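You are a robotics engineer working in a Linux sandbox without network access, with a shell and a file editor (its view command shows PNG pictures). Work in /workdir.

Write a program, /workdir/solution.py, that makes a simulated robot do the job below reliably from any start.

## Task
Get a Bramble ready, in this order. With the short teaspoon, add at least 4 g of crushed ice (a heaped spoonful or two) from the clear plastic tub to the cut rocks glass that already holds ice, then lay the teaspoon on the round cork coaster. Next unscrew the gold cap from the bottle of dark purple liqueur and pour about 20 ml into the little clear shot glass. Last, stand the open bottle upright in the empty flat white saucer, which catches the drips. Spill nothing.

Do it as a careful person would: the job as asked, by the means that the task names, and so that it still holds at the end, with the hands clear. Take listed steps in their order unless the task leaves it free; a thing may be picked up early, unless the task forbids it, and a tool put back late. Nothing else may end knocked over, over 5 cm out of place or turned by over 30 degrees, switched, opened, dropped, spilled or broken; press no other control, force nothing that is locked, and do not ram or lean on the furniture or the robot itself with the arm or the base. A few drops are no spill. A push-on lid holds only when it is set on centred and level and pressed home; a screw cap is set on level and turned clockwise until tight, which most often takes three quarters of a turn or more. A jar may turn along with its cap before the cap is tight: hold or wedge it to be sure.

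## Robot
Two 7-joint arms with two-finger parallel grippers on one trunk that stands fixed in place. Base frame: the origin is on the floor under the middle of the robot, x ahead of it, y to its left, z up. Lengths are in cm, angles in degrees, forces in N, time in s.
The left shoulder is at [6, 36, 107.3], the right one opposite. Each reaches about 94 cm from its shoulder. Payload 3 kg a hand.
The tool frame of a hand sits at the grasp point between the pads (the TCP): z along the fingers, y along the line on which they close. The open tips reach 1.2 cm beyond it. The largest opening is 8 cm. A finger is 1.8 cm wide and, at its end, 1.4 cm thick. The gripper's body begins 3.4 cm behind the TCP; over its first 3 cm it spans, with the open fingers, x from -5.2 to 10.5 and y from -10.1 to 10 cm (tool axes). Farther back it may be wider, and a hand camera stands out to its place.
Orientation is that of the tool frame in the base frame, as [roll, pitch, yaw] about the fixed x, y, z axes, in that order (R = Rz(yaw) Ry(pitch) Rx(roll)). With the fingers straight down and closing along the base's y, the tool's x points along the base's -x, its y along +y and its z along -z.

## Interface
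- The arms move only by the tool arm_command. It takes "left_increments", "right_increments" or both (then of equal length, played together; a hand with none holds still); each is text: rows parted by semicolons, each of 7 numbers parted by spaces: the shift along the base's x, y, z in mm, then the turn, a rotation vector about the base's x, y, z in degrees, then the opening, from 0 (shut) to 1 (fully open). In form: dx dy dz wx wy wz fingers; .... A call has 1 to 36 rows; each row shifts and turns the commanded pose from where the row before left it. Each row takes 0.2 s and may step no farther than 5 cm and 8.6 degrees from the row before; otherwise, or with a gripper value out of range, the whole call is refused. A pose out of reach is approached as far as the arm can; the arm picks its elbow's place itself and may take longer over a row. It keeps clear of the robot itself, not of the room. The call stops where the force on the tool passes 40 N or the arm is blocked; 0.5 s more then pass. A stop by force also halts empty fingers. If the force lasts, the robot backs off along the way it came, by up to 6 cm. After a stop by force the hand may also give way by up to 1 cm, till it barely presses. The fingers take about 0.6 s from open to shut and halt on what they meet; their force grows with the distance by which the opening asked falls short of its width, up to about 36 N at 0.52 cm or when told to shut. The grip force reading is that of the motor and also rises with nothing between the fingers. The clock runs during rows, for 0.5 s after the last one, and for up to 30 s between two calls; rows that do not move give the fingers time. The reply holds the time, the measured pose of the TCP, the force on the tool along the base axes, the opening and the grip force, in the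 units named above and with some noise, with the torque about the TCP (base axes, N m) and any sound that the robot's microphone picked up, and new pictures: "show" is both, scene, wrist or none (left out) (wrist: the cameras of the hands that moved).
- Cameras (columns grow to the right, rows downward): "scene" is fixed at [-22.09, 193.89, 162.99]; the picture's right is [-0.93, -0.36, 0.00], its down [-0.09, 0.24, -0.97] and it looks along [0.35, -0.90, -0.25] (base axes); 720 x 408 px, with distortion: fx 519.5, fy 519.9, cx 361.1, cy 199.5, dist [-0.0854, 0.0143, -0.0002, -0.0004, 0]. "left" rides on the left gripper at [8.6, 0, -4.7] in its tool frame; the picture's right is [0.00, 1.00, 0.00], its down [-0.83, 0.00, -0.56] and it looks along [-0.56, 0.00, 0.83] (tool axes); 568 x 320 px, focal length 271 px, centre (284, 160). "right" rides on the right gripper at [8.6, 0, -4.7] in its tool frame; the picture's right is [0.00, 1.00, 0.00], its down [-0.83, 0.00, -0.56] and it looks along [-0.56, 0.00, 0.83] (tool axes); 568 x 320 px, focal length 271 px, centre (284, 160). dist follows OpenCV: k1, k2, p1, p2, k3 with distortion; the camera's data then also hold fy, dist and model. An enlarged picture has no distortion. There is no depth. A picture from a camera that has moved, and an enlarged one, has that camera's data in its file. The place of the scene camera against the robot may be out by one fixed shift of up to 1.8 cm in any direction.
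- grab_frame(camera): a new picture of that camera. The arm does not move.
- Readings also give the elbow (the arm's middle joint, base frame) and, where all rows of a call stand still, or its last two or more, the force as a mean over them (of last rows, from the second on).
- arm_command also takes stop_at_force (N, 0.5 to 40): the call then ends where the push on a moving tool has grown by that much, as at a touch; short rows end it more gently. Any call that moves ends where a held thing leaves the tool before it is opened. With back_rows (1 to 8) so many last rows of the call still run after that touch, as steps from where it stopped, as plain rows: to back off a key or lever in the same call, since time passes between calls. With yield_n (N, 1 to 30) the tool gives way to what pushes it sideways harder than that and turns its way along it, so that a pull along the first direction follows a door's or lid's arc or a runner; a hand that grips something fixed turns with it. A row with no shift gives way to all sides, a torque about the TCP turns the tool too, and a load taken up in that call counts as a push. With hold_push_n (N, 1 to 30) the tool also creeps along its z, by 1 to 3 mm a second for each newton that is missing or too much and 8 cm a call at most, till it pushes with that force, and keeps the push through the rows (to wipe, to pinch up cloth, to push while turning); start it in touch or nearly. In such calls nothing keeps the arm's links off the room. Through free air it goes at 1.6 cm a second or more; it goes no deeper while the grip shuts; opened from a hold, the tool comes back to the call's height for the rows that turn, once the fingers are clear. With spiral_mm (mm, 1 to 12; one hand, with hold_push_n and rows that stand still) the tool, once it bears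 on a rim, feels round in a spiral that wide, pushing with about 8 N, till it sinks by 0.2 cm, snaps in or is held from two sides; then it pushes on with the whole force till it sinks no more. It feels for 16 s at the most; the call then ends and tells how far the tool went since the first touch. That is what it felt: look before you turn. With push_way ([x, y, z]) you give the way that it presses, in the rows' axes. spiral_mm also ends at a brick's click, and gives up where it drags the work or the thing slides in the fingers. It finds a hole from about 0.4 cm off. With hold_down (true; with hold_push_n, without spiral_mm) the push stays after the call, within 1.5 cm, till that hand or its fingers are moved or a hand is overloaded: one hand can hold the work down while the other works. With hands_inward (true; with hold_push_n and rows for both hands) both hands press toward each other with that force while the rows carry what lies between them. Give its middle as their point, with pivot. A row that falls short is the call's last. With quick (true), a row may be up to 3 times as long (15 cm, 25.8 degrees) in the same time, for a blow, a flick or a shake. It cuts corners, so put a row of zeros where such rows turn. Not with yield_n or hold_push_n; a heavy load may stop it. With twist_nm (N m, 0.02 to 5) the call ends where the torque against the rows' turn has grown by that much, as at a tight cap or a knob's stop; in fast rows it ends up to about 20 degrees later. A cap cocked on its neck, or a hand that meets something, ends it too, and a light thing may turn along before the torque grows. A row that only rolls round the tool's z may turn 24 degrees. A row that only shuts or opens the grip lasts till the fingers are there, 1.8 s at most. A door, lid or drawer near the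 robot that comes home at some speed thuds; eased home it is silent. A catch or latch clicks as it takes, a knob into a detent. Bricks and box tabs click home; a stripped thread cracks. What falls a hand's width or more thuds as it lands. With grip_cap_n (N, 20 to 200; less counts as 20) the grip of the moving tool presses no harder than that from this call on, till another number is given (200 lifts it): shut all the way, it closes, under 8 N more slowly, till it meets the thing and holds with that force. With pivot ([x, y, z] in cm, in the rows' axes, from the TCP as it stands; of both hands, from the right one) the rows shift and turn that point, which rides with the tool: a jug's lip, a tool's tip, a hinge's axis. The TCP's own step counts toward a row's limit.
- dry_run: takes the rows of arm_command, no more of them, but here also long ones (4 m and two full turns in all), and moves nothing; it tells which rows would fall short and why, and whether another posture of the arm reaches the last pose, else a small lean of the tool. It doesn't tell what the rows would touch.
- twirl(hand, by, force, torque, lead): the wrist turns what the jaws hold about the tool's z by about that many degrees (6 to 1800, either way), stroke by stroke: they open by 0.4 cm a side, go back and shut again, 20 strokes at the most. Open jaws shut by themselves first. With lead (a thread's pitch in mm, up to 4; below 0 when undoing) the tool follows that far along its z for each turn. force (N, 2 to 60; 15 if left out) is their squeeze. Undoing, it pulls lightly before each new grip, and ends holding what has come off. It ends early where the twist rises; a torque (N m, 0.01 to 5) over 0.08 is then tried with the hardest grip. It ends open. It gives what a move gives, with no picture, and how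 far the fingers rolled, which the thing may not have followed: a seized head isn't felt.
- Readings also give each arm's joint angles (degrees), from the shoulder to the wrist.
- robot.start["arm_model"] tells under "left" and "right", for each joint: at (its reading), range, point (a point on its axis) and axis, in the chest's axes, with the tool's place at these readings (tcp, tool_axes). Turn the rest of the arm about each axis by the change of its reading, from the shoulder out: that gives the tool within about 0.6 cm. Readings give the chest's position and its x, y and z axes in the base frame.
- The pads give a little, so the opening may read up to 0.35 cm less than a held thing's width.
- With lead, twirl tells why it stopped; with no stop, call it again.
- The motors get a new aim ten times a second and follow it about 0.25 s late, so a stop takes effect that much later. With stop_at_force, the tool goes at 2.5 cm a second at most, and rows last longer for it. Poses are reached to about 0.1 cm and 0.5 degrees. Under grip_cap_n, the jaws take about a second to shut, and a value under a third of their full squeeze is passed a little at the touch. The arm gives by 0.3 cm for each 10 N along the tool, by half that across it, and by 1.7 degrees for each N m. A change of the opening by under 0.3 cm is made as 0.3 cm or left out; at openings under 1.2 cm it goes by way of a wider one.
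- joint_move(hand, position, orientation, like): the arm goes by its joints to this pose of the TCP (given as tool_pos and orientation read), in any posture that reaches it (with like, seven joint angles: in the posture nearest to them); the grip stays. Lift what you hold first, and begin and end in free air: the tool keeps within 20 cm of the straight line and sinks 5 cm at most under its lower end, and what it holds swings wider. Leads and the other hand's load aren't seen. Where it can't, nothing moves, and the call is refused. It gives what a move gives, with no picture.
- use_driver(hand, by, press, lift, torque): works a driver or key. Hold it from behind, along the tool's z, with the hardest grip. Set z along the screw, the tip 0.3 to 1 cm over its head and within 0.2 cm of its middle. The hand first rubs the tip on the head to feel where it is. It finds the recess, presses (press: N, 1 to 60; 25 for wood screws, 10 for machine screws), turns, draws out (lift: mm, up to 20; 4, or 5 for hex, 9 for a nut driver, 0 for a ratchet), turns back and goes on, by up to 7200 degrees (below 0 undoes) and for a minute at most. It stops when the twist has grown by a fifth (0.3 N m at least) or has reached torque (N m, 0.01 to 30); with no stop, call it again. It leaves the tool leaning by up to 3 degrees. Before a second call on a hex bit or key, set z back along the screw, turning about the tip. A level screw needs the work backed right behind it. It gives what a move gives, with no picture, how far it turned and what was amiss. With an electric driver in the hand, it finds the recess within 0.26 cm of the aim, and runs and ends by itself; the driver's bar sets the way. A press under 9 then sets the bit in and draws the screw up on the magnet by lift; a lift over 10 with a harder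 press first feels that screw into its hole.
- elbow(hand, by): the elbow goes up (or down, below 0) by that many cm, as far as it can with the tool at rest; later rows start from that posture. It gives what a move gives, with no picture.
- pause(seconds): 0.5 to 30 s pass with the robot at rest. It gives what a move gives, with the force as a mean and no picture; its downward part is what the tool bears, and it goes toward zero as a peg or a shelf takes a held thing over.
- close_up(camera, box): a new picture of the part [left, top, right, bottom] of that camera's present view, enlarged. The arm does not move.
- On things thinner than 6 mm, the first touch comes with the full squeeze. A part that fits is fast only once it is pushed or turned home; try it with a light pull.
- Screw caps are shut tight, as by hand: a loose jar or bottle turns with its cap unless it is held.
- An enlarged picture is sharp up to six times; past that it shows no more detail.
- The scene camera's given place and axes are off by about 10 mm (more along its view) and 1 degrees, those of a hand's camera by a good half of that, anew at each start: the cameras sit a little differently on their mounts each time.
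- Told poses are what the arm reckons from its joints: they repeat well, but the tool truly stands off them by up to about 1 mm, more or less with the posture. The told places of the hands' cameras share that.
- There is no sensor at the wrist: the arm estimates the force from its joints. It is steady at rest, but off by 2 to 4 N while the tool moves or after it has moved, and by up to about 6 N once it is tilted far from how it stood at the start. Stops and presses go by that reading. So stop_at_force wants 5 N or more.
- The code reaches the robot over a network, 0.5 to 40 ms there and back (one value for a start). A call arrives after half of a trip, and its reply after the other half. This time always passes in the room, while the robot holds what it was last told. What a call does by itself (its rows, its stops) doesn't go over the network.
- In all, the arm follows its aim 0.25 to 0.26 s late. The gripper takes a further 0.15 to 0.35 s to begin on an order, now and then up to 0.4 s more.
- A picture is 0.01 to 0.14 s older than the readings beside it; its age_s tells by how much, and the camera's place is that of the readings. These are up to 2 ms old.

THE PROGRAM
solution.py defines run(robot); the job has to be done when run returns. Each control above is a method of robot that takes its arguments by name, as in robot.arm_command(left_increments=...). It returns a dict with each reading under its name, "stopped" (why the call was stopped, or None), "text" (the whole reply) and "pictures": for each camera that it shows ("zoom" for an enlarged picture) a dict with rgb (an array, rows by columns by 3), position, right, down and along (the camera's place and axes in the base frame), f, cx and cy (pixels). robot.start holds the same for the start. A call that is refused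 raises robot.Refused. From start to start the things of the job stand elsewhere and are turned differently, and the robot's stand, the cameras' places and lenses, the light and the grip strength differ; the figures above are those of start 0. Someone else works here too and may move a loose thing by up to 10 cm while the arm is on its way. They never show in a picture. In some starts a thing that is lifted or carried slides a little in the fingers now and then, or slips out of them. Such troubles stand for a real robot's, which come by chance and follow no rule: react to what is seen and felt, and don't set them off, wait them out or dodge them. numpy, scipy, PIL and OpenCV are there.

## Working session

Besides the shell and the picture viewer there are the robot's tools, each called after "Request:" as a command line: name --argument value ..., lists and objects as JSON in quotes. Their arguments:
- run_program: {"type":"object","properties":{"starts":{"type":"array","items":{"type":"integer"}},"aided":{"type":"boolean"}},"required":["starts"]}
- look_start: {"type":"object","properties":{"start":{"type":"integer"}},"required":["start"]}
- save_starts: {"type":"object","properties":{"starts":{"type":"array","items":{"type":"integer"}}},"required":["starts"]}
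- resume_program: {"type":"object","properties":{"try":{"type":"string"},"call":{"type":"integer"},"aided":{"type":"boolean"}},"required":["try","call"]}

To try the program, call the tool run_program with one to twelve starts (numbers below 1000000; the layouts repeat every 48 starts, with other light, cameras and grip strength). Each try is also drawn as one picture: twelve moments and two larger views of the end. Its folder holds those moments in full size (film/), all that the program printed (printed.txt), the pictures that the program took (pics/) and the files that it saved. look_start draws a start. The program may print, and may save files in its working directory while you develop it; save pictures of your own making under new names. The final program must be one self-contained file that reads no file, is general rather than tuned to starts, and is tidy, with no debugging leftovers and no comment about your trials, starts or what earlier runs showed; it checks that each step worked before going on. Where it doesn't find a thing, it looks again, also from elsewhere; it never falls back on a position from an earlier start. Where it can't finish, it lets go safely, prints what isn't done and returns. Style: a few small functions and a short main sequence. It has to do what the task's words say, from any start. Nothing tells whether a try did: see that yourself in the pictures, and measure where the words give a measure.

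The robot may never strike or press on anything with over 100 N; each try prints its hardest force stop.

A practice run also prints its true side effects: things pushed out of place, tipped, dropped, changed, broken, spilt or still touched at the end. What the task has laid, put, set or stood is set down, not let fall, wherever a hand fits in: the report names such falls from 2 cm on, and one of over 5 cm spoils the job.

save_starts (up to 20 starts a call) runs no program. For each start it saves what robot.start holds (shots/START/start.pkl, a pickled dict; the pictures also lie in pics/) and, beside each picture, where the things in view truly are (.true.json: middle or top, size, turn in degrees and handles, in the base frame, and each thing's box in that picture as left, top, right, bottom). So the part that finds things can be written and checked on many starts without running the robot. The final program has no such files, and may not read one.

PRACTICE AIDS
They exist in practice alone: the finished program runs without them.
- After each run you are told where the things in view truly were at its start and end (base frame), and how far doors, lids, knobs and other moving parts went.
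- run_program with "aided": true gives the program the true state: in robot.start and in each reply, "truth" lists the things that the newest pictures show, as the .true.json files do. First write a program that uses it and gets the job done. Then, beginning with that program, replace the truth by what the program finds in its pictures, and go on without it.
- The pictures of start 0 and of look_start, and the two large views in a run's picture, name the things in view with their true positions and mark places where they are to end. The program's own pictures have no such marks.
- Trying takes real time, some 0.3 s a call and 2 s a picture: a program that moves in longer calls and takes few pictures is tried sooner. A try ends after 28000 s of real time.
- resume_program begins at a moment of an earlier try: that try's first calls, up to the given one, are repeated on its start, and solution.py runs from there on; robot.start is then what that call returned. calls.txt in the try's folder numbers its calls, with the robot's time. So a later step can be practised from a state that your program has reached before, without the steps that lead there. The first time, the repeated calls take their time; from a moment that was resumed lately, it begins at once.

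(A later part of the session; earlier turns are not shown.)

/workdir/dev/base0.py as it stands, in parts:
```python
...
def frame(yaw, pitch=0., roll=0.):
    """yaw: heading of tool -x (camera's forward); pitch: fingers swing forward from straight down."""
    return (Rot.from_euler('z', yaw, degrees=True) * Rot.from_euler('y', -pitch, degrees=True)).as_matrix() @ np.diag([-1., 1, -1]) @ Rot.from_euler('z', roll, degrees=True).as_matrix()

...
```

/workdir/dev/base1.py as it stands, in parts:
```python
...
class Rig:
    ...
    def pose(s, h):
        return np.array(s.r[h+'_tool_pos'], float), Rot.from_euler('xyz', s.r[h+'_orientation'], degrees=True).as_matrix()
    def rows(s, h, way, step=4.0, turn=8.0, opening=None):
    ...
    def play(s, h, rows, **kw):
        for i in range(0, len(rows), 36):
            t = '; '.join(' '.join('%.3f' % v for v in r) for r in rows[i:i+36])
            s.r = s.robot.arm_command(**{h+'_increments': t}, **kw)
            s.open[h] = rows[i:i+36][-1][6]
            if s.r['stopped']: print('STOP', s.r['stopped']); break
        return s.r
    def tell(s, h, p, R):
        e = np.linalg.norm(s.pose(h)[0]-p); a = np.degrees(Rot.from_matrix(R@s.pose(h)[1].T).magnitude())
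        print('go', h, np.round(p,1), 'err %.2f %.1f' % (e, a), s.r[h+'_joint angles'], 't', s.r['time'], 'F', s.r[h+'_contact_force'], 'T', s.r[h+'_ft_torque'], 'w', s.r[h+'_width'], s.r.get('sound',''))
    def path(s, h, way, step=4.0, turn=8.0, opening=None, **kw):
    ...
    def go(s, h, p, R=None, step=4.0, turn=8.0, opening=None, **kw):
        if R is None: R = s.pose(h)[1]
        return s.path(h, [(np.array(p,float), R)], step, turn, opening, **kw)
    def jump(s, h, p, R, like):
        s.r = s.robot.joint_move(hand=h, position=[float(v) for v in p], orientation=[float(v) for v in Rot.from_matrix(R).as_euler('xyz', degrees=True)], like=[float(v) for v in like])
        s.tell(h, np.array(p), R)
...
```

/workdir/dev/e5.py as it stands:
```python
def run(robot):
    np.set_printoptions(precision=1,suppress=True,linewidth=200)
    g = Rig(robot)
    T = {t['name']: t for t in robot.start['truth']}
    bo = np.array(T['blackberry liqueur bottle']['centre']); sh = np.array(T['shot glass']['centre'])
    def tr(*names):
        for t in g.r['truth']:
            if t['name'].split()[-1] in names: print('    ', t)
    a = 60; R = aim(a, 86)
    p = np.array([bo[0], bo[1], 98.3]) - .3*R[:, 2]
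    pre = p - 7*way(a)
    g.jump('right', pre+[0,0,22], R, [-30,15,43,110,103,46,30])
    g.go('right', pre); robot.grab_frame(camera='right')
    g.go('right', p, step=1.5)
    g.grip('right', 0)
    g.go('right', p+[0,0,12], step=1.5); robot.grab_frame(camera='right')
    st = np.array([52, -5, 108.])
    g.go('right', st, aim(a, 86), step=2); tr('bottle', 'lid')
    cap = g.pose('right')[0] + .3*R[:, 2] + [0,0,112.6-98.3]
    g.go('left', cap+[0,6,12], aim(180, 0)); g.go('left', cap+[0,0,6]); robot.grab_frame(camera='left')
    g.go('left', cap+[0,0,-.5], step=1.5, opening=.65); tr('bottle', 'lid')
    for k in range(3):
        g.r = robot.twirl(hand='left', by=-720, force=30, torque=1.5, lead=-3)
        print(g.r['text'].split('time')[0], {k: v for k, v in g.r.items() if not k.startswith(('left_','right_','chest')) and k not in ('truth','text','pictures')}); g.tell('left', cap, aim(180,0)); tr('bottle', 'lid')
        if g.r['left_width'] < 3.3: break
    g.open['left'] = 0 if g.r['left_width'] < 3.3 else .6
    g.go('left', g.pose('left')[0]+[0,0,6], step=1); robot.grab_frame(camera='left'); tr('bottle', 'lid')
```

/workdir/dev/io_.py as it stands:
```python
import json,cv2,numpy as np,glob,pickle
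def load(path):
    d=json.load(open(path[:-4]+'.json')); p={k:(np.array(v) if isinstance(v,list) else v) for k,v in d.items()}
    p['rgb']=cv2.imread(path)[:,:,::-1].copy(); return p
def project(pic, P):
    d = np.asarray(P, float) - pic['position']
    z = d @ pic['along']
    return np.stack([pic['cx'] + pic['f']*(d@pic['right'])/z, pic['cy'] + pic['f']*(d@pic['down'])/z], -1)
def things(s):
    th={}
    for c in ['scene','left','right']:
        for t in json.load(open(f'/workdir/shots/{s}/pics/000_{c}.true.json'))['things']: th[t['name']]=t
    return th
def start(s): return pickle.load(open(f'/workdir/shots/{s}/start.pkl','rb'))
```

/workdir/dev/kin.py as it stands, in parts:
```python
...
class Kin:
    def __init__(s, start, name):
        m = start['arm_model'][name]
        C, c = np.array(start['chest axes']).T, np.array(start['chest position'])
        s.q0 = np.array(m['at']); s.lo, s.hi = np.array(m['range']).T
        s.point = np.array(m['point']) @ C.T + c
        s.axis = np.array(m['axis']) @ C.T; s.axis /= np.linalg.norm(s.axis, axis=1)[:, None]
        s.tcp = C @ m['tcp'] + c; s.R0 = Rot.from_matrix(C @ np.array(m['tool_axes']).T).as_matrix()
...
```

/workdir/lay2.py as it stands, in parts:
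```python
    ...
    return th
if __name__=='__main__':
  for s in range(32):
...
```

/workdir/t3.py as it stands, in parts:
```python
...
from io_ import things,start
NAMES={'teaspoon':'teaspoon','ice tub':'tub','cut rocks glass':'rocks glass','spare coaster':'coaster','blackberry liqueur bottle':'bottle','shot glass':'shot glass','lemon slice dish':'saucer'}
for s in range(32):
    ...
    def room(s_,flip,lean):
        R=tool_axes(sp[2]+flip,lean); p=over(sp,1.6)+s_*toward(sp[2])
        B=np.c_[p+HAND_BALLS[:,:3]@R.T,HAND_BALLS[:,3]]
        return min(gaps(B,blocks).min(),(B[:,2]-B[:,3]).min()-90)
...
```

View /workdir/v/m1.png

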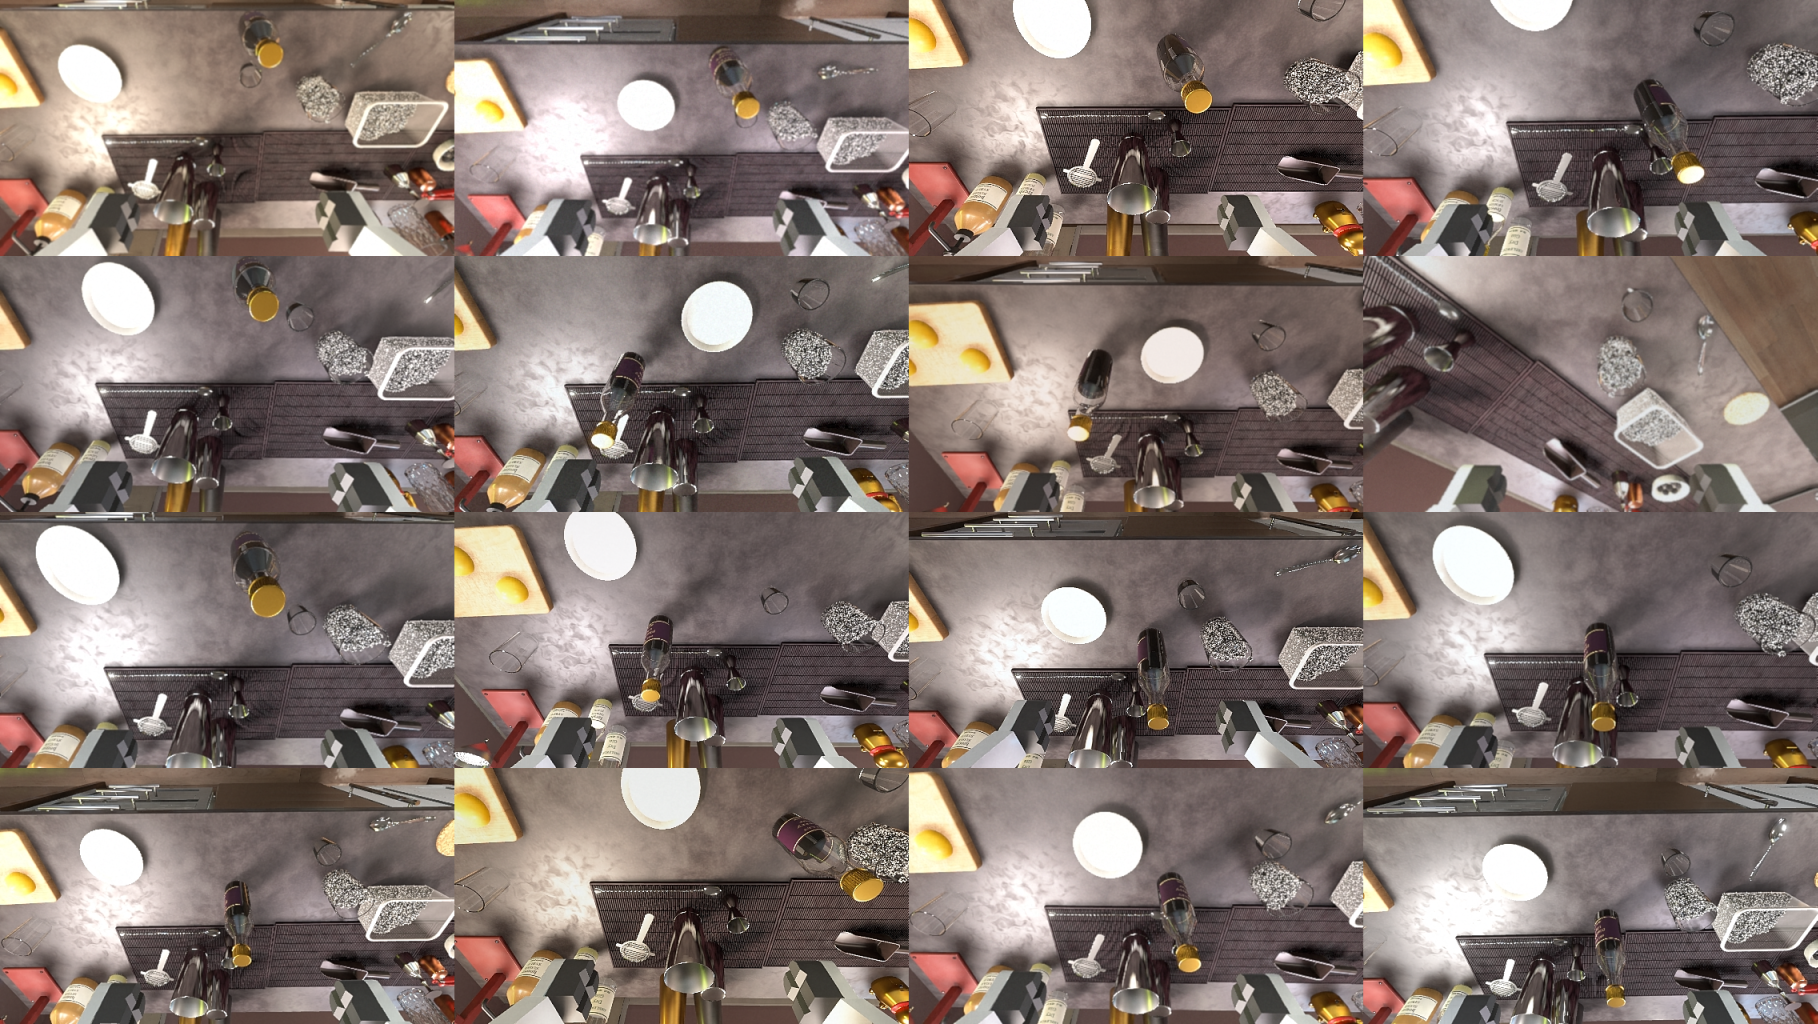

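```bash
cd /workdir; cat > dev/p1_motion.py <<'E'
"""Get a Bramble ready: spoon ice into the rocks glass, then pour a shot of liqueur.

Lengths are in cm and angles in degrees, in the base frame. A pose is (position, axes),
a path is a list of poses, and a thing's place on the counter is (x, y, yaw).
"""
from itertools import product

import cv2
import numpy as np
from scipy.optimize import least_squares
from scipy.spatial.transform import Rotation

COUNTER = 90.0
TRAVEL_HEIGHT = 33.0
UP = np.array([0.0, 0.0, 1.0])

# Half length, half width, corner radius and height of each thing.
SHAPES = {
    "tub": (8.9, 6.3, 2.3, 8.6),
    "rocks glass": (4.1, 4.1, 4.1, 9.6),
    "teaspoon": (7.0, 1.45, 1.45, 1.4),
    "coaster": (5.0, 5.0, 5.0, 0.6),
    "bottle": (3.0, 3.0, 3.0, 22.6),
    "shot glass": (2.5, 2.5, 2.5, 6.0),
    "saucer": (6.8, 6.8, 6.8, 1.8),
    "cap": (1.55, 1.55, 1.55, 2.0),
}

# The hand camera's place and its right, down and along axes, in the tool frame.
CAMERA_PLACE = np.array([8.6, 0.0, -4.7])
CAMERA_AXES = np.array([[0.0, 1.0, 0.0], [-0.827, 0.0, -0.562], [-0.562, 0.0, 0.827]])

# Balls (x, y, z, radius) in the tool frame that cover the gripper's body, camera and wrist.
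HAND_BALLS = np.array(
    [(x, y, z, 1.0) for y in np.linspace(-9.1, 9.1, 8)
     for x, z in ((2.1, -4.4), (-1.6, -4.4), (-4.3, -5.3), (2.1, -8.5), (-4.2, -8.5))]
    + [(8.7, 0, -5.3, 2.1), (5, 0, -7.5, 1.2), (5, 5, -13, 2.8)]
    + [(0, 0, z, 5.3) for z in (-13, -17, -21, -25)])
NO_BALLS = np.zeros((0, 4))

# Balls that cover what is carried, about the middle of its foot.
LOAD_BALLS = {
    "teaspoon": np.array([(5.6, 0, 1.2, 1.3), (3.7, 0, 1.2, 1.3)] + [(x, 0, 1.1 + x / 8, 0.5) for x in range(-7, 3)]),
    "bottle": np.array([(0, 0, z, 3.0) for z in (3, 5.5, 8, 10.5, 12.5)] + [(0, 0, z, 1.45) for z in (17, 19, 21)]
                       + [(2.2 * np.cos(a), 2.2 * np.sin(a), 0.8, 0.9) for a in np.arange(8) * np.pi / 4]),
    "cap": np.array([(0, 0, 1.0, 1.6)]),
}

# Elbow-up postures from which the inverse kinematics sets out, one for each way of the wrist.
POSTURES = np.array([(0, 10, 0, 100, j5, 70, j7) for j5 in (-100, 0, 100) for j7 in (-150, -45, 60)], float)


class Setback(Exception):
    """A step did not go as it should."""


# ---------------------------------------------------------------- geometry

def spin(axis, angle):
    return Rotation.from_rotvec(np.multiply.outer(angle, np.asarray(axis, float)), degrees=True).as_matrix()


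def toward(heading):
    return np.array([np.cos(np.radians(heading)), np.sin(np.radians(heading)), 0.0])


def bearing(vector):
    return np.degrees(np.arctan2(vector[1], vector[0]))


def swing(a, b):
    """The smaller angle between two headings."""
    return abs((a - b + 180) % 360 - 180)


def over(place, height=0.0):
    return np.array([place[0], place[1], COUNTER + height])


def apart(a, b):
    return np.hypot(a[0] - b[0], a[1] - b[1])


def raised(pose, by):
    return pose[0] + by * UP, pose[1]


def aloft(pose):
    return raised(pose, max(0.0, COUNTER + TRAVEL_HEIGHT - pose[0][2]))


def placed(balls, pose):
    return np.column_stack([pose[0] + balls[:, :3] @ pose[1].T, balls[:, 3]])


def tool_axes(heading, lean):
    """The camera's side faces the heading; the fingers swing that way from straight down by lean."""
    return spin(UP, heading) @ spin((0, 1, 0), -lean) @ np.diag([1.0, -1.0, -1.0])


def view_pose(point, distance, heading, down):
    """The camera looks along the heading and down at the point, which shows clear of the fingers."""
    axes = tool_axes(heading + 180, down - 63)
    sight = np.cos(np.radians(down)) * toward(heading) - np.sin(np.radians(down)) * UP
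    return point - distance * sight - axes @ CAMERA_PLACE, axes


def gaps(balls, blocks):
    """The distance from each ball to the nearest block. The tub counts by its sloping wall only."""
    least = np.full(balls.shape[:-1], 99.0)
    for name, (x, y, yaw), (length, width, corner, height) in blocks:
        local = np.abs((balls[..., :2] - (x, y)) @ spin(UP, yaw)[:2, :2]) - (length - corner, width - corner)
        side = np.linalg.norm(np.maximum(local, 0), axis=-1) + np.minimum(local.max(-1), 0) - corner
        top = balls[..., 2] - COUNTER - height
        if name == "tub":
            side = np.maximum(side, -side - 0.8 + 0.1 * np.minimum(top, 0))
        gap = np.hypot(np.maximum(side, 0), np.maximum(top, 0)) + np.minimum(np.maximum(side, top), 0)
        least = np.minimum(least, gap - balls[..., 3])
    return least


# ---------------------------------------------------------------- the arms

class Linkage:
    """Kinematics of one arm, for many postures at once."""

    def __init__(self, start, name):
        model, chest = start["arm_model"][name], np.array(start["chest axes"])
        self.zero = np.array(model["at"])
        self.low, self.high = np.array(model["range"]).T
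        self.points = np.array(model["point"]) @ chest + start["chest position"]
        self.axes = np.array(model["axis"]) @ chest
        self.tcp = np.array(model["tcp"]) @ chest + start["chest position"]
        self.tool = Rotation.from_matrix((np.array(model["tool_axes"]) @ chest).T).as_matrix()

    def forward(self, q):
        """The tool's position and axes, the joints' points, and the Jacobian (30 cm weigh as a radian)."""
        turn, shift, points, axes = np.tile(np.eye(3), (len(q), 1, 1)), np.zeros((len(q), 3)), [], []
        for j in range(7):
            points.append(turn @ self.points[j] + shift)
            axes.append(turn @ self.axes[j])
            turn = turn @ spin(self.axes[j], q[:, j] - self.zero[j])
            shift = points[j] - turn @ self.points[j]
        tcp, points, axes = turn @ self.tcp + shift, np.stack(points, 1), np.stack(axes, 1)
        jacobian = np.concatenate([np.cross(axes, tcp[:, None] - points) / 30, axes], 2).transpose(0, 2, 1)
        return tcp, turn @ self.tool, points, jacobian

    def solve(self, q, position, axes, rounds, centring=0.0):
        """The postures near q that reach the poses, and whether they do."""
        for left in range(rounds, -1, -1):
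            tcp, tool, _, jacobian = self.forward(q)
            twist = Rotation.from_matrix(axes @ tool.transpose(0, 2, 1)).as_rotvec()
            error = np.concatenate([(position - tcp) / 30, twist], 1)[..., None]
            if left == 0:
                return q, np.linalg.norm(error[..., 0], axis=1) < 0.01
            drift = -centring * (left > 3) * ((2 * q - self.low - self.high) / (self.high - self.low))[..., None] ** 3
            back = jacobian.transpose(0, 2, 1)
            step = (drift + back @ np.linalg.solve(jacobian @ back + 0.002 * np.eye(6), error - jacobian @ drift))[..., 0]
            step /= np.maximum(1, np.abs(step).max(1, keepdims=True) / 0.4)
            q = np.clip(q + np.degrees(step), self.low, self.high)


class Arm:
    """One arm with its gripper and camera."""

    def __init__(self, bar, name):
        self.bar, self.name = bar, name
        self.linkage = Linkage(bar.robot.start, name)
        self.shoulder = self.linkage.points[0]
        self.opening = 1.0
        self.held, self.hold = None, None
        self.camera_error = np.zeros(6)

    def read(self, what):
        return np.array(self.bar.reading[f"{self.name}_{what}"], float)

    @property
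    def other(self):
        return next(arm for arm in self.bar.arms if arm is not self)

    @property
    def pose(self):
        return self.read("tool_pos"), Rotation.from_euler("xyz", self.read("orientation"), degrees=True).as_matrix()

    @property
    def load_pose(self):
        position, axes = self.pose
        return position + axes @ self.hold[0], axes @ self.hold[1]

    def note_load(self, name, position, axes):
        """Record that the hand holds this thing, which has this pose now."""
        tcp, tool = self.pose
        self.held, self.hold = name, (tool.T @ (position - tcp), tool.T @ axes)
        self.bar.places.pop(name, None)

    def carrying(self, position, axes, point=(0, 0, 0)):
        """The tool's pose that gives the load these axes and brings a point of it to the position."""
        tool = axes @ self.hold[1].T
        return position - axes @ point - tool @ self.hold[0], tool

    def balls(self, q):
        """Balls that cover the forearm, the hand, the fingers and the load, in that order."""
        tcp, tool, points, jacobian = self.linkage.forward(q)
        wrist, elbow = points[:, 5], points[:, 3]
        forearm = np.stack([wrist + 8 * jacobian[:, 3:, 5]] + [wrist + t * (elbow - wrist) for t in np.linspace(0, 1, 5)], 1)
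        half = self.read("width") / 2
        fingers = [(0, side * (half + r - 0.3), z, r) for side in (-1, 1) for z, r in ((0.2, 1.0), (-2.0, 1.4))]
        riding = np.concatenate([HAND_BALLS, fingers, placed(LOAD_BALLS[self.held], self.hold) if self.held else NO_BALLS])
        centres = np.concatenate([forearm, tcp[:, None] + riding[:, :3] @ tool.transpose(0, 2, 1)], 1)
        radii = np.concatenate([(5, 6, 7.5, 7.5, 7, 7), riding[:, 3]])
        return np.concatenate([centres, np.broadcast_to(radii[:, None], (len(q), len(radii), 1))], 2)

    def strain(self, q, blocks, others):
        """How near postures come to a collision, a joint's limit or a singularity; inf if too near."""
        balls = self.balls(q)
        body = balls[:, :6 + len(HAND_BALLS)]
        room = np.minimum(gaps(balls, blocks).min(1), (body[..., 2] - body[..., 3]).min(1) - COUNTER)
        squares = (balls[..., :3] ** 2).sum(-1)[..., None] + (others[:, :3] ** 2).sum(-1) - 2 * balls[..., :3] @ others[:, :3].T
        elbowroom = (np.sqrt(np.abs(squares)) - balls[..., 3:] - others[:, 3]).min((1, 2))
        play = np.minimum(q - self.linkage.low, self.linkage.high - q).min(1)
        jacobian = self.linkage.forward(q)[3]
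        agility = np.sqrt(np.abs(np.linalg.eigvalsh(jacobian @ jacobian.transpose(0, 2, 1))[:, 0]))
        ease = np.stack([room / 2.5, elbowroom / 8, play / 30, agility / 0.3])
        return np.where(ease.min(0) > 0.12, (np.maximum(1 - ease, 0) ** 2).sum(0), np.inf)

    def plan(self, paths, dislike=0.0, skip=(), jump=True, others=None):
        """Choose the easiest clear path: its index and the postures along it, or None.

        With jump the arm goes by its joints to a pose above the path, else in a straight line.
        """
        here, blocks = self.read("joint angles"), self.bar.blocks(skip)
        others = self.other.balls(self.other.read("joint angles")[None])[0] if others is None else others
        paths = [[aloft(path[0]) if jump else self.pose] + path for path in paths]
        if not paths:
            return None
        positions, axes = (np.array([[pose[part] for pose in path] for path in paths]) for part in (0, 1))
        seeds = np.vstack([here, POSTURES]) if jump else here[None]
        index = np.repeat(np.arange(len(paths)), len(seeds))
        q = np.tile(seeds, (len(paths), 1))
        cost = np.broadcast_to(dislike, len(paths))[index].astype(float)
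        if jump:
            q, reached = self.linkage.solve(q, positions[index, 0], axes[index, 0], 22, centring=0.3)
            index, q, cost = index[reached], q[reached], cost[reached]
            for share in np.linspace(1, 0.125, 8) if len(q) else ():
                cost = cost + (0.5 if share == 1 else 0.05) * self.strain(here + share * (q - here), blocks, others)
            cost = cost + np.abs(q - here).sum(1) / 1500
        trail = q[:, None]
        for k in range(1, positions.shape[1]):
            shift = positions[:, k] - positions[:, k - 1]
            twist = Rotation.from_matrix(axes[:, k] @ axes[:, k - 1].transpose(0, 2, 1)).as_rotvec()
            steps = int(max(np.linalg.norm(shift, axis=1).max() / 4, np.linalg.norm(twist, axis=1).max() / 0.3)) + 1
            for share in np.arange(1, steps + 1) / steps:
                clear = np.isfinite(cost)
                index, q, cost, trail = index[clear], q[clear], cost[clear], trail[clear]
                if not len(q):
                    return None
                turned = Rotation.from_rotvec(share * twist[index]).as_matrix() @ axes[index, k - 1]
                q, reached = self.linkage.solve(q, positions[index, k - 1] + share * shift[index], turned, 4)
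                cost = cost + np.where(reached, self.strain(q, blocks, others), np.inf) * 2 / steps / positions.shape[1]
            trail = np.concatenate([trail, q[:, None]], 1)
        if not np.isfinite(cost).any():
            return None
        best = np.argmin(cost)
        return index[best], trail[best]

    def act(self, control, **arguments):
        """Use one of the robot's controls; returns why it stopped early, if it did."""
        self.bar.reading = getattr(self.bar.robot, control)(**arguments)
        return self.bar.reading["stopped"]

    def play(self, rows, **stops):
        for first in range(0, len(rows), 36):
            text = "; ".join(" ".join(f"{value:.3f}" for value in (*row, self.opening)) for row in rows[first:first + 36])
            if self.act("arm_command", **{f"{self.name}_increments": text}, **stops):
                return self.bar.reading["stopped"]
        return None

    def follow(self, path, pace=4.0, **stops):
        """Go through the poses in straight lines, by pace cm a row at the most."""
        rows, (position, axes) = [], self.pose
        for goal, goal_axes in path:
            shift, twist = goal - position, Rotation.from_matrix(goal_axes @ axes.T).as_rotvec(degrees=True)
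            count = int(max(np.linalg.norm(shift) / pace, np.linalg.norm(twist) / min(8, 2 + 2 * pace))) + 1
            rows += [np.r_[10 * shift, twist] / count] * count
            position, axes = goal, goal_axes
        stopped = self.play(rows, **stops)
        if stopped or np.linalg.norm(self.pose[0] - position) > 0.8 or np.trace(axes @ self.pose[1].T) < 2.997:
            raise Setback(f"the {self.name} arm did not get there: {stopped or 'it fell short'}")

    def grip(self, opening):
        self.opening = opening
        self.play([np.zeros(6)])

    def rise(self):
        if self.pose[0][2] < COUNTER + TRAVEL_HEIGHT - 3:
            self.follow([aloft(self.pose)])

    def reach(self, paths, dislike=0.0, skip=(), jump=True, pace=4.0):
        """Go to the first pose of the easiest clear path, and return that path's index."""
        if jump:
            self.rise()
        plan = self.plan(paths, dislike, skip, jump)
        if plan is None:
            raise Setback(f"the {self.name} arm has no clear way")
        index, trail = plan
        if jump:
            position, axes = aloft(paths[index][0])
            self.act("joint_move", hand=self.name, position=position.tolist(), like=trail[0].tolist(),
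                     orientation=Rotation.from_matrix(axes).as_euler("xyz", degrees=True).tolist())
        if np.linalg.norm(self.pose[0] - paths[index][0][0]) > 0.5 or not jump:
            self.follow(paths[index][:1], pace)
        return index

    def park(self):
        """Wait high up on the arm's own side."""
        side = np.sign(self.shoulder[1])
        headings = side * np.array([35, 55, 15])
        self.reach([[(over(self.shoulder + 42 * toward(h), 42), tool_axes(h + 180, 0))] for h in headings], [0, 0.3, 0.6])


class Bar:
    """The robot, and what it knows of the counter."""

    def __init__(self, robot):
        self.robot, self.reading = robot, robot.start
        self.arms = [Arm(self, "left"), Arm(self, "right")]
        self.places = {}
        self.edge = None
        self.clutter = []

    def blocks(self, skip=()):
        return self.clutter + [(name, place, SHAPES[name]) for name, place in self.places.items() if name not in skip]

    def nearest_arm(self, point):
        return min(self.arms, key=lambda arm: apart(arm.shoulder, point))

    def spot(self, along, depth):
        """The point so far to the right along the counter's front edge, and so far in from it."""
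        return over(self.edge) + along * toward(self.edge[2] - 90) + depth * toward(self.edge[2])

    def along_and_depth(self, point):
        return [(over(point) - over(self.edge)) @ toward(self.edge[2] + turn) for turn in (-90, 0)]

    def fence(self):
        """Keep out of the bar tools at the back of the counter and whatever stands at either end."""
        ends = [self.along_and_depth(place)[0] for place in self.places.values()]
        walls = [(0, 31 + 200, 1.0), (0, 34 + 200, 10.0), (0, 37 + 200, 19.0), (0, 52 + 200, 60.0),
                 (min(ends) - 15 - 200, 200, 8.0), (max(ends) + 10 + 200, 200, 8.0)]
        self.clutter = [("clutter", (*self.spot(along, depth)[:2], self.edge[2]), (200, 200, 0, height))
                        for along, depth, height in walls]

    def free_spots(self, near, radius, margin):
        """Points on the open counter near a point, with this much room all round."""
        along, _ = self.along_and_depth(near)
        spots = np.array([self.spot(along + a, d) for a, d in product(np.arange(-45, 46, 3), np.arange(margin + 1, 30, 3))])
        room = gaps(np.column_stack([spots, np.zeros(len(spots))]), [(n.upper(), p, s) for n, p, s in self.blocks()])
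        return [spot for spot in spots[room > margin] if apart(spot, near) < radius]
E
cat > dev/p3_job.py <<'E'


# ---------------------------------------------------------------- picking and placing

def approach(arm, name, paths_for, dislike=0.0, skip=(), jump=True, pace=4.0):
    """Go to the start of the best path to a thing and look at it again, as it may have been moved.

    Returns the path's index and the path, fitted to where the thing is now.
    """
    for _ in range(4):
        expected = arm.bar.places[name]
        index = arm.reach(paths_for(expected), dislike, skip, jump, pace)
        place = find(arm, name)
        if apart(place, expected) < 1.2 and swing(place[2], expected[2]) < 6:
            return index, paths_for(place)[index]
    raise Setback(f"the {name} does not stay in one place")


def close_on(arm, name, widths):
    arm.grip(0.0)
    if not widths[0] < arm.read("width") < widths[1]:
        arm.grip(min(1.0, widths[1] / 8 + 0.2))
        raise Setback(f"the fingers missed the {name}")


def set_down(arm, pose, opening):
    """Lower the load to this pose of the tool, feel for the touch, and let go."""
    arm.follow([raised(pose, 1.0)], pace=2.0)
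    for force in (5, 8, 12):
        rows = int((arm.pose[0][2] - pose[0][2] + 0.7) / 0.12) + 1
        if not arm.play([(0, 0, -1.2, 0, 0, 0)] * rows, stop_at_force=force) or arm.pose[0][2] < pose[0][2] + 0.35:
            break
    else:
        raise Setback(f"something is in the way of the {arm.held}")
    position, axes = arm.load_pose
    arm.bar.places[arm.held] = (position[0], position[1], bearing(axes[:, 0]))
    arm.held = None
    arm.grip(opening)


def put_aside(arm, places, dislike, opening):
    """Put the load down at the easiest of these places."""
    poses = [arm.carrying(over(place), spin(UP, place[2])) for place in places]
    set_down(arm, poses[arm.reach([[raised(pose, 12), pose] for pose in poses], dislike)], opening)
    arm.rise()


# ---------------------------------------------------------------- the ice

BOWL = np.array([4.65, 0.0, 1.2])

# Holds on the teaspoon: how far from its middle toward the bowl, the hand's turn and lean, and a cost.
WORKING_HOLDS = [(-2.3, 0, 25, 0.0), (-1.5, 0, 25, 0.3), (-3.2, 0, 25, 0.3)]
SHIFTING_HOLDS = [(along, turn, lean, cost + abs(lean - 15) / 100) for along, cost in ((1.0, 3), (-2.3, 3), (-5, 3.3), (4.65, 3.6))
                  for turn in (0, 180) for lean in (-10, 0, 15, 30, 40)]

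# A stroke through the ice: the bowl's advance, its height over the ice and its pitch.
STROKE = [(-3.5, 2.5, 40), (-1.5, -0.2, 40), (0, -1.0, 33), (0.6, -0.4, 25), (0.6, 2.0, 20)]


def spoon_grasp(place, hold):
    along, turn, lean, _ = hold
    return over(place, 1.4 + abs(lean) / 130) + along * toward(place[2]), tool_axes(place[2] + turn, lean)


def bowl_at(arm, point, heading, pitch):
    return arm.carrying(point, spin(UP, heading) @ spin((0, 1, 0), pitch), BOWL)


def roomy_places(bar, near):
    """Places for the teaspoon at which its handle can be taken for scooping, the nearest first."""
    places = []
    for spot, yaw in product(bar.free_spots(near, 30, 2.5), near[2] + np.arange(0, 360, 20)):
        place, ends = (*spot[:2], yaw), [spot + side * 7 * toward(yaw) for side in (-1, 1)]
        spoon = np.array([(*point, 1.5) for point in np.linspace(*ends, 7)])
        hand = placed(HAND_BALLS, spoon_grasp(place, WORKING_HOLDS[0]))
        if (min(bar.along_and_depth(end)[1] for end in ends) > 2.5 and gaps(spoon, bar.blocks()).min() > 1.5
                and gaps(hand, bar.blocks()).min() > 2.2):
            places.append(place)
    return sorted(places, key=lambda place: apart(place, near) + swing(place[2], near[2]) / 15)[:60]


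def take_spoon(arm):
    """Take the teaspoon by its handle; where the hand has no room for that, first lay it elsewhere."""
    holds = WORKING_HOLDS + SHIFTING_HOLDS

    def grasps(place):
        return [[raised(pose, 13), pose] for pose in (spoon_grasp(place, hold) for hold in holds)]

    for _ in range(3):
        arm.grip(0.4)
        index, (_, grasp) = approach(arm, "teaspoon", grasps, [hold[3] for hold in holds], skip=["teaspoon"])
        place, by_bowl = arm.bar.places["teaspoon"], holds[index][0] > 3
        arm.opening = 0.6 if by_bowl else 0.35
        arm.follow([raised(grasp, 8)])
        arm.follow([grasp], pace=0.5, stop_at_force=10)
        close_on(arm, "teaspoon", (2.2, 3.2) if by_bowl else (0.15, 1.3))
        arm.note_load("teaspoon", over(place), spin(UP, place[2]))
        arm.follow([raised(grasp, 13)], pace=2.0)
        if index < len(WORKING_HOLDS):
            return
        places = roomy_places(arm.bar, place)
        put_aside(arm, places, np.arange(len(places)) / 100, 0.6 if by_bowl else 0.35)
    raise Setback("there is no room to take the teaspoon's handle")


def scoop(arm, sites):
    """Fill the spoon at the best of the sites: points on the ice, in the tub's own axes."""
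    options = list(product(sites, (0, 180), (0, -20, 20)))

    def strokes(tub):
        paths = []
        for site, way, slant in options:
            point, heading = over(tub) + spin(UP, tub[2]) @ site, tub[2] + way + slant
            lifted = over(point + 0.6 * toward(heading), 13)
            paths.append([bowl_at(arm, over(point - 3.5 * toward(heading), 18), heading, 10),
                          bowl_at(arm, over(point - 3.5 * toward(heading), 13), heading, 40)]
                         + [bowl_at(arm, point + s * toward(heading) + z * UP, heading, pitch) for s, z, pitch in STROKE]
                         + [bowl_at(arm, lifted - 2 * UP, heading, 20), bowl_at(arm, lifted, heading, 0)])
        return paths

    index, path = approach(arm, "tub", strokes, [-site[2] / 2 + abs(slant) / 100 for site, _, slant in options])
    arm.follow(path[1:3], pace=2.0)
    arm.follow(path[3:-2], pace=0.5, stop_at_force=15)
    arm.follow(path[-2:], pace=1.0)
    return options[index][0]


def tip_into_glass(arm):
    headings = bearing(arm.load_pose[1][:, 0]) + np.arange(-120, 121, 20)

    def tips(glass):
        return [[bowl_at(arm, over(glass, height), heading, pitch) for height, pitch in ((13.5, 0), (12.7, 40), (12.7, 78))]
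                for heading in headings]

    _, path = approach(arm, "rocks glass", tips, np.abs(np.arange(-120, 121, 20)) / 400, jump=False, pace=1.5)
    load = spoon_load(arm)
    arm.follow(path, pace=1.5)
    arm.act("pause", seconds=0.7)
    arm.follow(path[1::-1])
    return load - spoon_load(arm)


def add_ice(bar):
    arm = bar.nearest_arm(bar.places["tub"])
    if not arm.held:
        arm.other.park()
        bar.sites = ice_sites(arm)
        take_spoon(arm)
    for _ in range(5):
        check_spoon(arm)
        taken = scoop(arm, bar.sites)
        bar.sites = [site - UP * (apart(site, taken) < 2.5) for site in bar.sites]
        bar.ice_added += tip_into_glass(arm)
        if bar.ice_added >= 7:
            return
    raise Setback("the spoon brings up too little ice")


def lay_spoon(bar):
    arm = bar.nearest_arm(bar.places["tub"])
    if not arm.held:
        take_spoon(arm)
    check_spoon(arm)

    def landings(coaster):
        poses = [arm.carrying(over(coaster, 0.5) - 0.6 * toward(h), spin(UP, h)) for h in range(0, 360, 20)]
        return [[raised(pose, 13), pose] for pose in poses]

    _, (above, landing) = approach(arm, "coaster", landings, skip=["coaster"])
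    set_down(arm, landing, 0.35)
    arm.follow([above])
    if apart(find(arm, "teaspoon"), bar.places["coaster"]) > 2.5:
        raise Setback("the teaspoon is not on the coaster")
    arm.park()


# ---------------------------------------------------------------- the liqueur

LIP = np.array([0.0, 0.0, 22.3])
CARRY_HEIGHT = 11.5


def bottle_arm(bar):
    holding = [arm for arm in bar.arms if arm.held == "bottle"]
    return holding[0] if holding else bar.nearest_arm(np.add(bar.places["bottle"], bar.places["saucer"]) / 2)


def upright(arm, point, heading):
    return arm.carrying(point, spin(UP, heading))


def take_bottle(arm):
    """Take the bottle round its body, from the side."""
    options = list(product(range(0, 360, 15), (8.3, 10.3)))

    def grasps(place):
        poses = [(over(place, height) - 0.3 * toward(h), tool_axes(h, 86)) for h, height in options]
        return [[(p - 8 * toward(h) + 8 * UP, axes), (p - 5 * toward(h), axes), (p, axes)]
                for (p, axes), (h, _) in zip(poses, options)]

    arm.other.park()
    arm.grip(1.0)
    index, path = approach(arm, "bottle", grasps, [(height - 8.3) / 4 for _, height in options], skip=["bottle"])
    arm.follow(path[:2], pace=2.5)
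    arm.follow(path[2:], pace=0.5, stop_at_force=12)
    close_on(arm, "bottle", (5.4, 6.3))
    place = arm.bar.places["bottle"]
    arm.note_load("bottle", over(place), spin(UP, options[index][0]))


def carry_bottle(arm, places, dislike=0.0, skip=()):
    """Carry the bottle upright to above the easiest of these places; returns the tool's pose down there."""
    position, axes = arm.load_pose
    options = list(product(range(len(places)), (3.5, 7.5, CARRY_HEIGHT), range(-90, 91, 30)))
    paths = []
    for k, height, turn in options:
        heading = bearing(axes[:, 0])
        paths.append([upright(arm, over(position, height), heading), upright(arm, over(places[k], height), heading + turn),
                      upright(arm, over(places[k], 0.5), heading + turn)])
    costs = [np.broadcast_to(dislike, len(places))[k] + height / 30 + abs(turn) / 600 for k, height, turn in options]
    path = paths[arm.reach(paths, costs, skip, jump=False, pace=2.0)]
    arm.follow(path[1:2], pace=2.0)
    return raised(path[2], -0.5)


def uncap(bar):
    holder = bottle_arm(bar)
    helper = holder.other
    if not holder.held:
        take_bottle(holder)
    here = holder.load_pose[0]
    spots = sorted(bar.free_spots(here, 60, 5), key=lambda spot: 5 * max(62, apart(spot, helper.shoulder)) + apart(spot, here))[:12]
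    station = carry_bottle(holder, spots, np.arange(len(spots)) / 20)
    holder.follow([raised(station, 0.4)], pace=1.5)

    def twists(top):
        return [[(top + 9 * UP, tool_axes(h, 0)), (top - 0.5 * UP, tool_axes(h, 0))] for h in range(0, 360, 30)]

    helper.grip(0.7)
    top = holder.load_pose[0] + 22.6 * UP
    others = holder.balls(holder.read("joint angles")[None])[0][:-len(LOAD_BALLS["bottle"]) or None]
    index = helper.reach(twists(top), others=others)
    top = find_cap(helper)
    helper.follow(twists(top)[index][:1])
    helper.follow(twists(top)[index][1:], pace=0.5, stop_at_force=10)
    for _ in range(3):
        outcome = helper.act("twirl", hand=helper.name, by=-720, force=30, torque=1.5, lead=-3)
        if 2.5 < helper.read("width") < 3.25:
            break
    else:
        raise Setback(f"the cap does not come off: {outcome}")
    helper.opening = 0.0
    helper.note_load("cap", helper.pose[0] - 1.5 * UP, spin(UP, bearing(helper.pose[1][:, 0])))
    helper.follow([raised(helper.pose, 4)], pace=0.6, stop_at_force=12)
    bar.uncapped = True


def put_cap_away(bar):
    arm = next((arm for arm in bar.arms if arm.held == "cap"), None)
    if arm:
        spots = [s for s in bar.free_spots(arm.pose[0], 45, 4) if apart(s, bar.places["shot glass"]) > 12]
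        spots = sorted(spots, key=lambda spot: apart(spot, arm.shoulder) + apart(spot, arm.pose[0]))[:40]
        places = [(*spot[:2], bearing(arm.shoulder - spot) + turn) for spot in spots for turn in (0, 60, -60)]
        put_aside(arm, places, np.arange(len(places)) / 200, 0.6)
        arm.park()


def pouring_pose(arm, glass, way, tilt, lift=0.0):
    """The bottle leans toward the glass along way[0], the hand turned by way[1] from behind it."""
    heading, turn = way
    sine, cosine = np.sin(np.radians(tilt)), np.cos(np.radians(tilt))
    lip = over(glass, max(8.4, 2.4 + 22.3 * cosine + 3 * sine) + lift) - toward(heading) * (1 + max(0, 60 - tilt) / 5)
    return arm.carrying(lip, spin(toward(heading + 90), tilt) @ spin(UP, heading + turn), LIP)


def pour(bar):
    holder = bottle_arm(bar)
    watcher = holder.other
    if not holder.held:
        take_bottle(holder)
    glass = find(watcher, "shot glass")
    watcher.park()
    position, axes = holder.load_pose
    ways = list(product(range(0, 360, 15), range(-45, 46, 15), (0, 1.5)))
    heights = CARRY_HEIGHT

    def pours(glass):
        return [[upright(holder, over(position, heights), bearing(axes[:, 0])), pouring_pose(holder, glass, way[:2], 0, heights - 2.4)]
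                + [pouring_pose(holder, glass, way[:2], tilt, way[2] + lift) for tilt, lift in ((30, 5), (60, 1), (75, 0), (85, 0), (95, 0))]
                for way in ways]

    paths = pours(glass)
    index = holder.reach(paths, [abs(way[1]) / 150 + way[2] / 4 for way in ways], jump=False, pace=2.0)
    way = ways[index]
    holder.follow(paths[index][1:4], pace=2.0)
    holder.follow([pouring_pose(holder, glass, way[:2], 70, way[2])], pace=1.5)
    views = list(product(way[0] + np.array([60, 75, 90, 105, 120, 140, 160, -60, -75, -90, -105, -120, -140, -160]), (22, 30, 42), (15, 25, 35)))
    centre = over(glass, 3.5)
    views = [v for v in views if clear_sight(bar, view_pose(centre, v[1], v[0], v[2]), centre, "shot glass")]
    watcher.reach([[view_pose(centre, distance, heading, down)] for heading, distance, down in views],
                  [abs(swing(heading, way[0]) - 90) / 100 + distance / 60 + down / 60 for heading, distance, down in views])
    trickle(holder, watcher, glass, way)
    holder.follow([pouring_pose(holder, glass, way[:2], 70, way[2])], pace=2.0)
    watcher.park()
    holder.follow(paths[index][3:0:-1], pace=2.0)


def clear_sight(bar, pose, point, name):
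    line = np.linspace(point, pose[0] + pose[1] @ CAMERA_PLACE, 20)
    return gaps(np.column_stack([line, np.linspace(3, 0.5, 20)]), [b for b in bar.blocks([name]) if b[2][3] > 2]).min() > 0


def stand_bottle(bar):
    holder = bottle_arm(bar)
    if not holder.held:
        take_bottle(holder)
    saucer = bar.places["saucer"]
    landing = carry_bottle(holder, [saucer], skip=["saucer"])
    moved = over(find(holder.other, "saucer")) - over(saucer)
    holder.follow([(holder.pose[0] + moved, landing[1])], pace=2.0)
    set_down(holder, (landing[0] + moved + 0.6 * UP, landing[1]), 1.0)
    position, axes = holder.pose
    holder.follow([(position - 6 * toward(bearing(axes[:, 2])), axes)], pace=1.5)
    holder.follow([raised((position - 8 * toward(bearing(axes[:, 2])), axes), 8)])
    if apart(find(holder, "bottle"), bar.places["saucer"]) > 2.5:
        raise Setback("the bottle is not in the saucer")
    for arm in bar.arms:
        arm.park()


STEPS = [survey, add_ice, lay_spoon, uncap, put_cap_away, pour, stand_bottle]


def run(robot):
    bar = Bar(robot)
    bar.ice_added = 0
    for step in STEPS:
        print('==', step.__name__, bar.reading["time"])
        step(bar)
E
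python3 - <<'E'
import re
s=open('/workdir/dev/p1_motion.py').read()
s=s.replace("def reach(self, paths, dislike=0.0, skip=(), jump=True, pace=4.0):","def reach(self, paths, dislike=0.0, skip=(), jump=True, pace=4.0, others=None):").replace("plan = self.plan(paths, dislike, skip, jump)","plan = self.plan(paths, dislike, skip, jump, others)")
open('/workdir/dev/p1_motion.py','w').write(s)
E
cat > dev/mock.py <<'E'
"""kinematic mock: python3 dev/mock.py starts..."""
import sys,time,traceback; sys.path.insert(0,'/workdir/dev')
import numpy as np
from scipy.spatial.transform import Rotation
from io_ import things,start
NAMES={'teaspoon':'teaspoon','ice tub':'tub','cut rocks glass':'rocks glass','spare coaster':'coaster','blackberry liqueur bottle':'bottle','shot glass':'shot glass','lemon slice dish':'saucer'}
def build(s):
    G={}
    exec(open('/workdir/dev/p1_motion.py').read(),G)
    T=things(s)
    def survey(bar):
        G['BAR']=bar
        bar.places={v:(*T[k]['centre'][:2],T[k]['yaw'] if v in('tub','teaspoon') else 0) for k,v in NAMES.items()}
        t=bar.places['tub']; h=(t[2]%180)-90
        bar.edge=(*(G['over'](t)-24*G['toward'](h))[:2],h); bar.fence()
    G['survey']=survey
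    def find(arm,name):
        return arm.bar.places[name]
    G['find']=find
    G['ice_sites']=lambda arm:[np.array([x,y,z]) for x,y,z in[(-4,0,5.2),(-4,-2,5.0),(-4,2,4.6),(-2.5,0,4.4)]]
    G['check_spoon']=lambda arm:None
    L=[0]
    def sl(arm): L[0]^=1; return 4*L[0]
    G['spoon_load']=sl
    G['find_cap']=lambda arm: arm.other.load_pose[0]+22.6*G['UP']
    G['trickle']=lambda holder,watcher,glass,way: (print('   way',way,holder.read('joint angles').round(),watcher.read('joint angles').round()) if V else 0, holder.follow([G['pouring_pose'](holder,glass,way[:2],90,way[2])]))
    exec(compile(open('/workdir/dev/p3_job.py').read(),'/workdir/dev/p3_job.py','exec'),G)
    return G
class Robot:
    class Refused(Exception): pass
    def __init__(s,k,G):
        s.start=start(k); s.G=G; s.r={a:b for a,b in s.start.items() if a!='pictures'}; s.r['stopped']=None
        s.L={h:G['Linkage'](s.start,h) for h in('left','right')}
    def set(s,h,q):
        p,R,_,_=s.L[h].forward(q[None]); s.r=dict(s.r)
        s.r[h+'_joint angles']=q; s.r[h+'_tool_pos']=p[0]; s.r[h+'_orientation']=Rotation.from_matrix(R[0]).as_euler('xyz',degrees=True)
    def arm_command(s,left_increments=None,right_increments=None,**kw):
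        h='left' if left_increments else 'right'
        rows=np.array([[float(v) for v in r.split()] for r in (left_increments or right_increments).split(';')])
        p=np.array(s.r[h+'_tool_pos']); R=Rotation.from_euler('xyz',s.r[h+'_orientation'],degrees=True).as_matrix(); q=np.array(s.r[h+'_joint angles'])[None]
        for r in rows:
            assert np.linalg.norm(r[:3])<=50 and np.linalg.norm(r[3:6])<=8.6
            p=p+r[:3]/10; R=Rotation.from_rotvec(r[3:6],degrees=True).as_matrix()@R
            q,ok=s.L[h].solve(q,p[None],R[None],4)
        s.set(h,q[0]); o=rows[-1][6]; w=s.r[h+'_width']
        if o>0: s.r[h+'_width']=8*o
        elif w>7.9: s.r[h+'_width']=5.8
        elif abs(w-4.8)<.01: s.r[h+'_width']=2.7
        elif abs(w-2.8)<.01: s.r[h+'_width']=.6
        s.r['time']+=.5+.2*len(rows); return s.r
    def joint_move(s,hand,position,orientation,like):
        s.set(hand,np.array(like)); s.r['time']+=2.5; return s.r
    def pause(s,seconds): return s.r
    def twirl(s,hand,**kw): s.r=dict(s.r); s.r[hand+'_width']=2.98; s.r['time']+=33; return s.r
V='-v' in sys.argv
if __name__=='__main__':
    import io,contextlib
    for k in [int(a) for a in sys.argv[1:] if a!='-v']:
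        G=build(k); r=Robot(k,G); t=time.time(); buf=io.StringIO()
        try:
            with contextlib.redirect_stdout(sys.stdout if V else buf): G['run'](r)
            print(k,'ok',round(r.r['time']),'cpu %.0f'%(time.time()-t),flush=True)
        except Exception as e:
            tb=traceback.extract_tb(e.__traceback__)
            print(k,'FAIL',repr(e),[f'{f.name}:{f.lineno}' for f in tb[2:]],flush=True)
E
export OMP_NUM_THREADS=1 OPENBLAS_NUM_THREADS=1; python3 dev/mock.py -v 0
```

```text
== survey 0.0
== add_ice 0.0
0 FAIL Setback('the left arm has no clear way') ['add_ice:154', 'tip_into_glass:136', 'approach:12', 'reach:304']
```

```bash
cd /workdir; python3 - <<'E'
s=open('/workdir/dev/mock.py').read()
s=s.replace("    T=things(s)\n","""    T=things(s)
    exec(open('/workdir/dev/trace.py').read(),G); G['VERBOSE'][0]=V
""")
open('/workdir/dev/mock.py','w').write(s)
E
cat > dev/trace.py <<'E'


import time as _time, traceback as _tb
VERBOSE=[True]
np.set_printoptions(precision=1,suppress=True,linewidth=200)
_plan=Arm.plan; _strain=Arm.strain; _LOG=[]
def _ease(self,q,blocks,others):
    balls = self.balls(q); body = balls[:, :6 + len(HAND_BALLS)]
    room = gaps(balls, blocks).min(1); floor=(body[..., 2] - body[..., 3]).min(1) - COUNTER
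    d=np.linalg.norm(balls[:,:,None,:3]-others[:,:3],axis=-1)-balls[...,3:]-others[:,3]
    play = np.minimum(q - self.linkage.low, self.linkage.high - q).min(1)
    j = self.linkage.forward(q)[3]
    return np.stack([room,floor,d.min((1,2)),play,10*np.sqrt(np.abs(np.linalg.eigvalsh(j @ j.transpose(0, 2, 1))[:, 0]))],1)
def _strain2(self,q,blocks,others):
    r=_strain(self,q,blocks,others); _LOG.append((q,blocks,others,r)); return r
def _plan2(self,paths,*a,**k):
    _LOG.clear(); t=_time.process_time(); r=_plan(self,paths,*a,**k)
    who=[f.name for f in _tb.extract_stack() if f.name not in('reach','approach','_plan2')][-1]
    if VERBOSE[0]:
        if r is None:
            print('  plan FAILED',who,self.name,len(paths),self.read('joint angles'))
            for q,b,o,x in _LOG[-4:]:
                e=_ease(self,q,b,o); print('     n',len(q),'finite',np.isfinite(x).sum(),'bad',(e<[.3,.3,.96,3.6,.36]).sum(0),'e.g.',q[0],e[0])
        else:
            e=_ease(self,r[1],*_LOG[-1][1:3])
            print('  plan',who,self.name,'%d/%d'%(r[0],len(paths)),'end',paths[r[0]][-1][0],'q',r[1][-1].round(),'ease',e.min(0),'cpu %.1f'%(_time.process_time()-t))
    return r
Arm.plan=_plan2; Arm.strain=_strain2
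E
export OMP_NUM_THREADS=1 OPENBLAS_NUM_THREADS=1; python3 dev/mock.py -v 0
```

```text
== survey 0.0
== add_ice 0.0
  plan park right 0/3 end [ 40.4 -60.1 132. ] q [ -7. -23. -20. 104.  -8.  98.   8.] ease [33.2 42.4 49.8 69.9  4.3] cpu 0.1
  plan take_spoon left 0/43 end [54.2 18.7 91.6] q [ 10.   5.   8. 143. -54.  18. -97.] ease [ 4.2  3.6 54.8 30.9  2.1] cpu 0.9
  plan scoop left 3/24 end [ 72.   27.3 103.4] q [ 14.  23. -15.  95.  34.  67.  75.] ease [ 0.9 10.3 57.  18.3  2.4] cpu 0.3
  plan FAILED tip_into_glass left 13 [ 14.5  22.9 -15.4  95.1  34.   66.7  75.4]
     n 1 finite 1 bad [0 0 0 0 0] e.g. [ 35.1  31.5 -17.3  76.3   7.7  74.1 108. ] [ 1.5 19.2 54.6 11.   2.9]
     n 1 finite 1 bad [0 0 0 0 0] e.g. [ 39.   37.5 -19.9  65.3  -1.9  84.7 112.7] [ 1.2 18.2 53.2  6.3  2.4]
     n 1 finite 1 bad [0 0 0 0 0] e.g. [ 41.4  47.4 -22.   49.   -9.1  97.6 114.2] [ 0.8 16.7 48.9  4.8  1.4]
     n 1 finite 0 bad [1 0 0 0 0] e.g. [ 40.2  65.9 -26.6  18.  -13.1 115.9 110.1] [ 0.  14.6 44.1  8.9  0.6]
0 FAIL Setback('the left arm has no clear way') ['add_ice:154', 'tip_into_glass:136', 'approach:12', 'reach:304']
```

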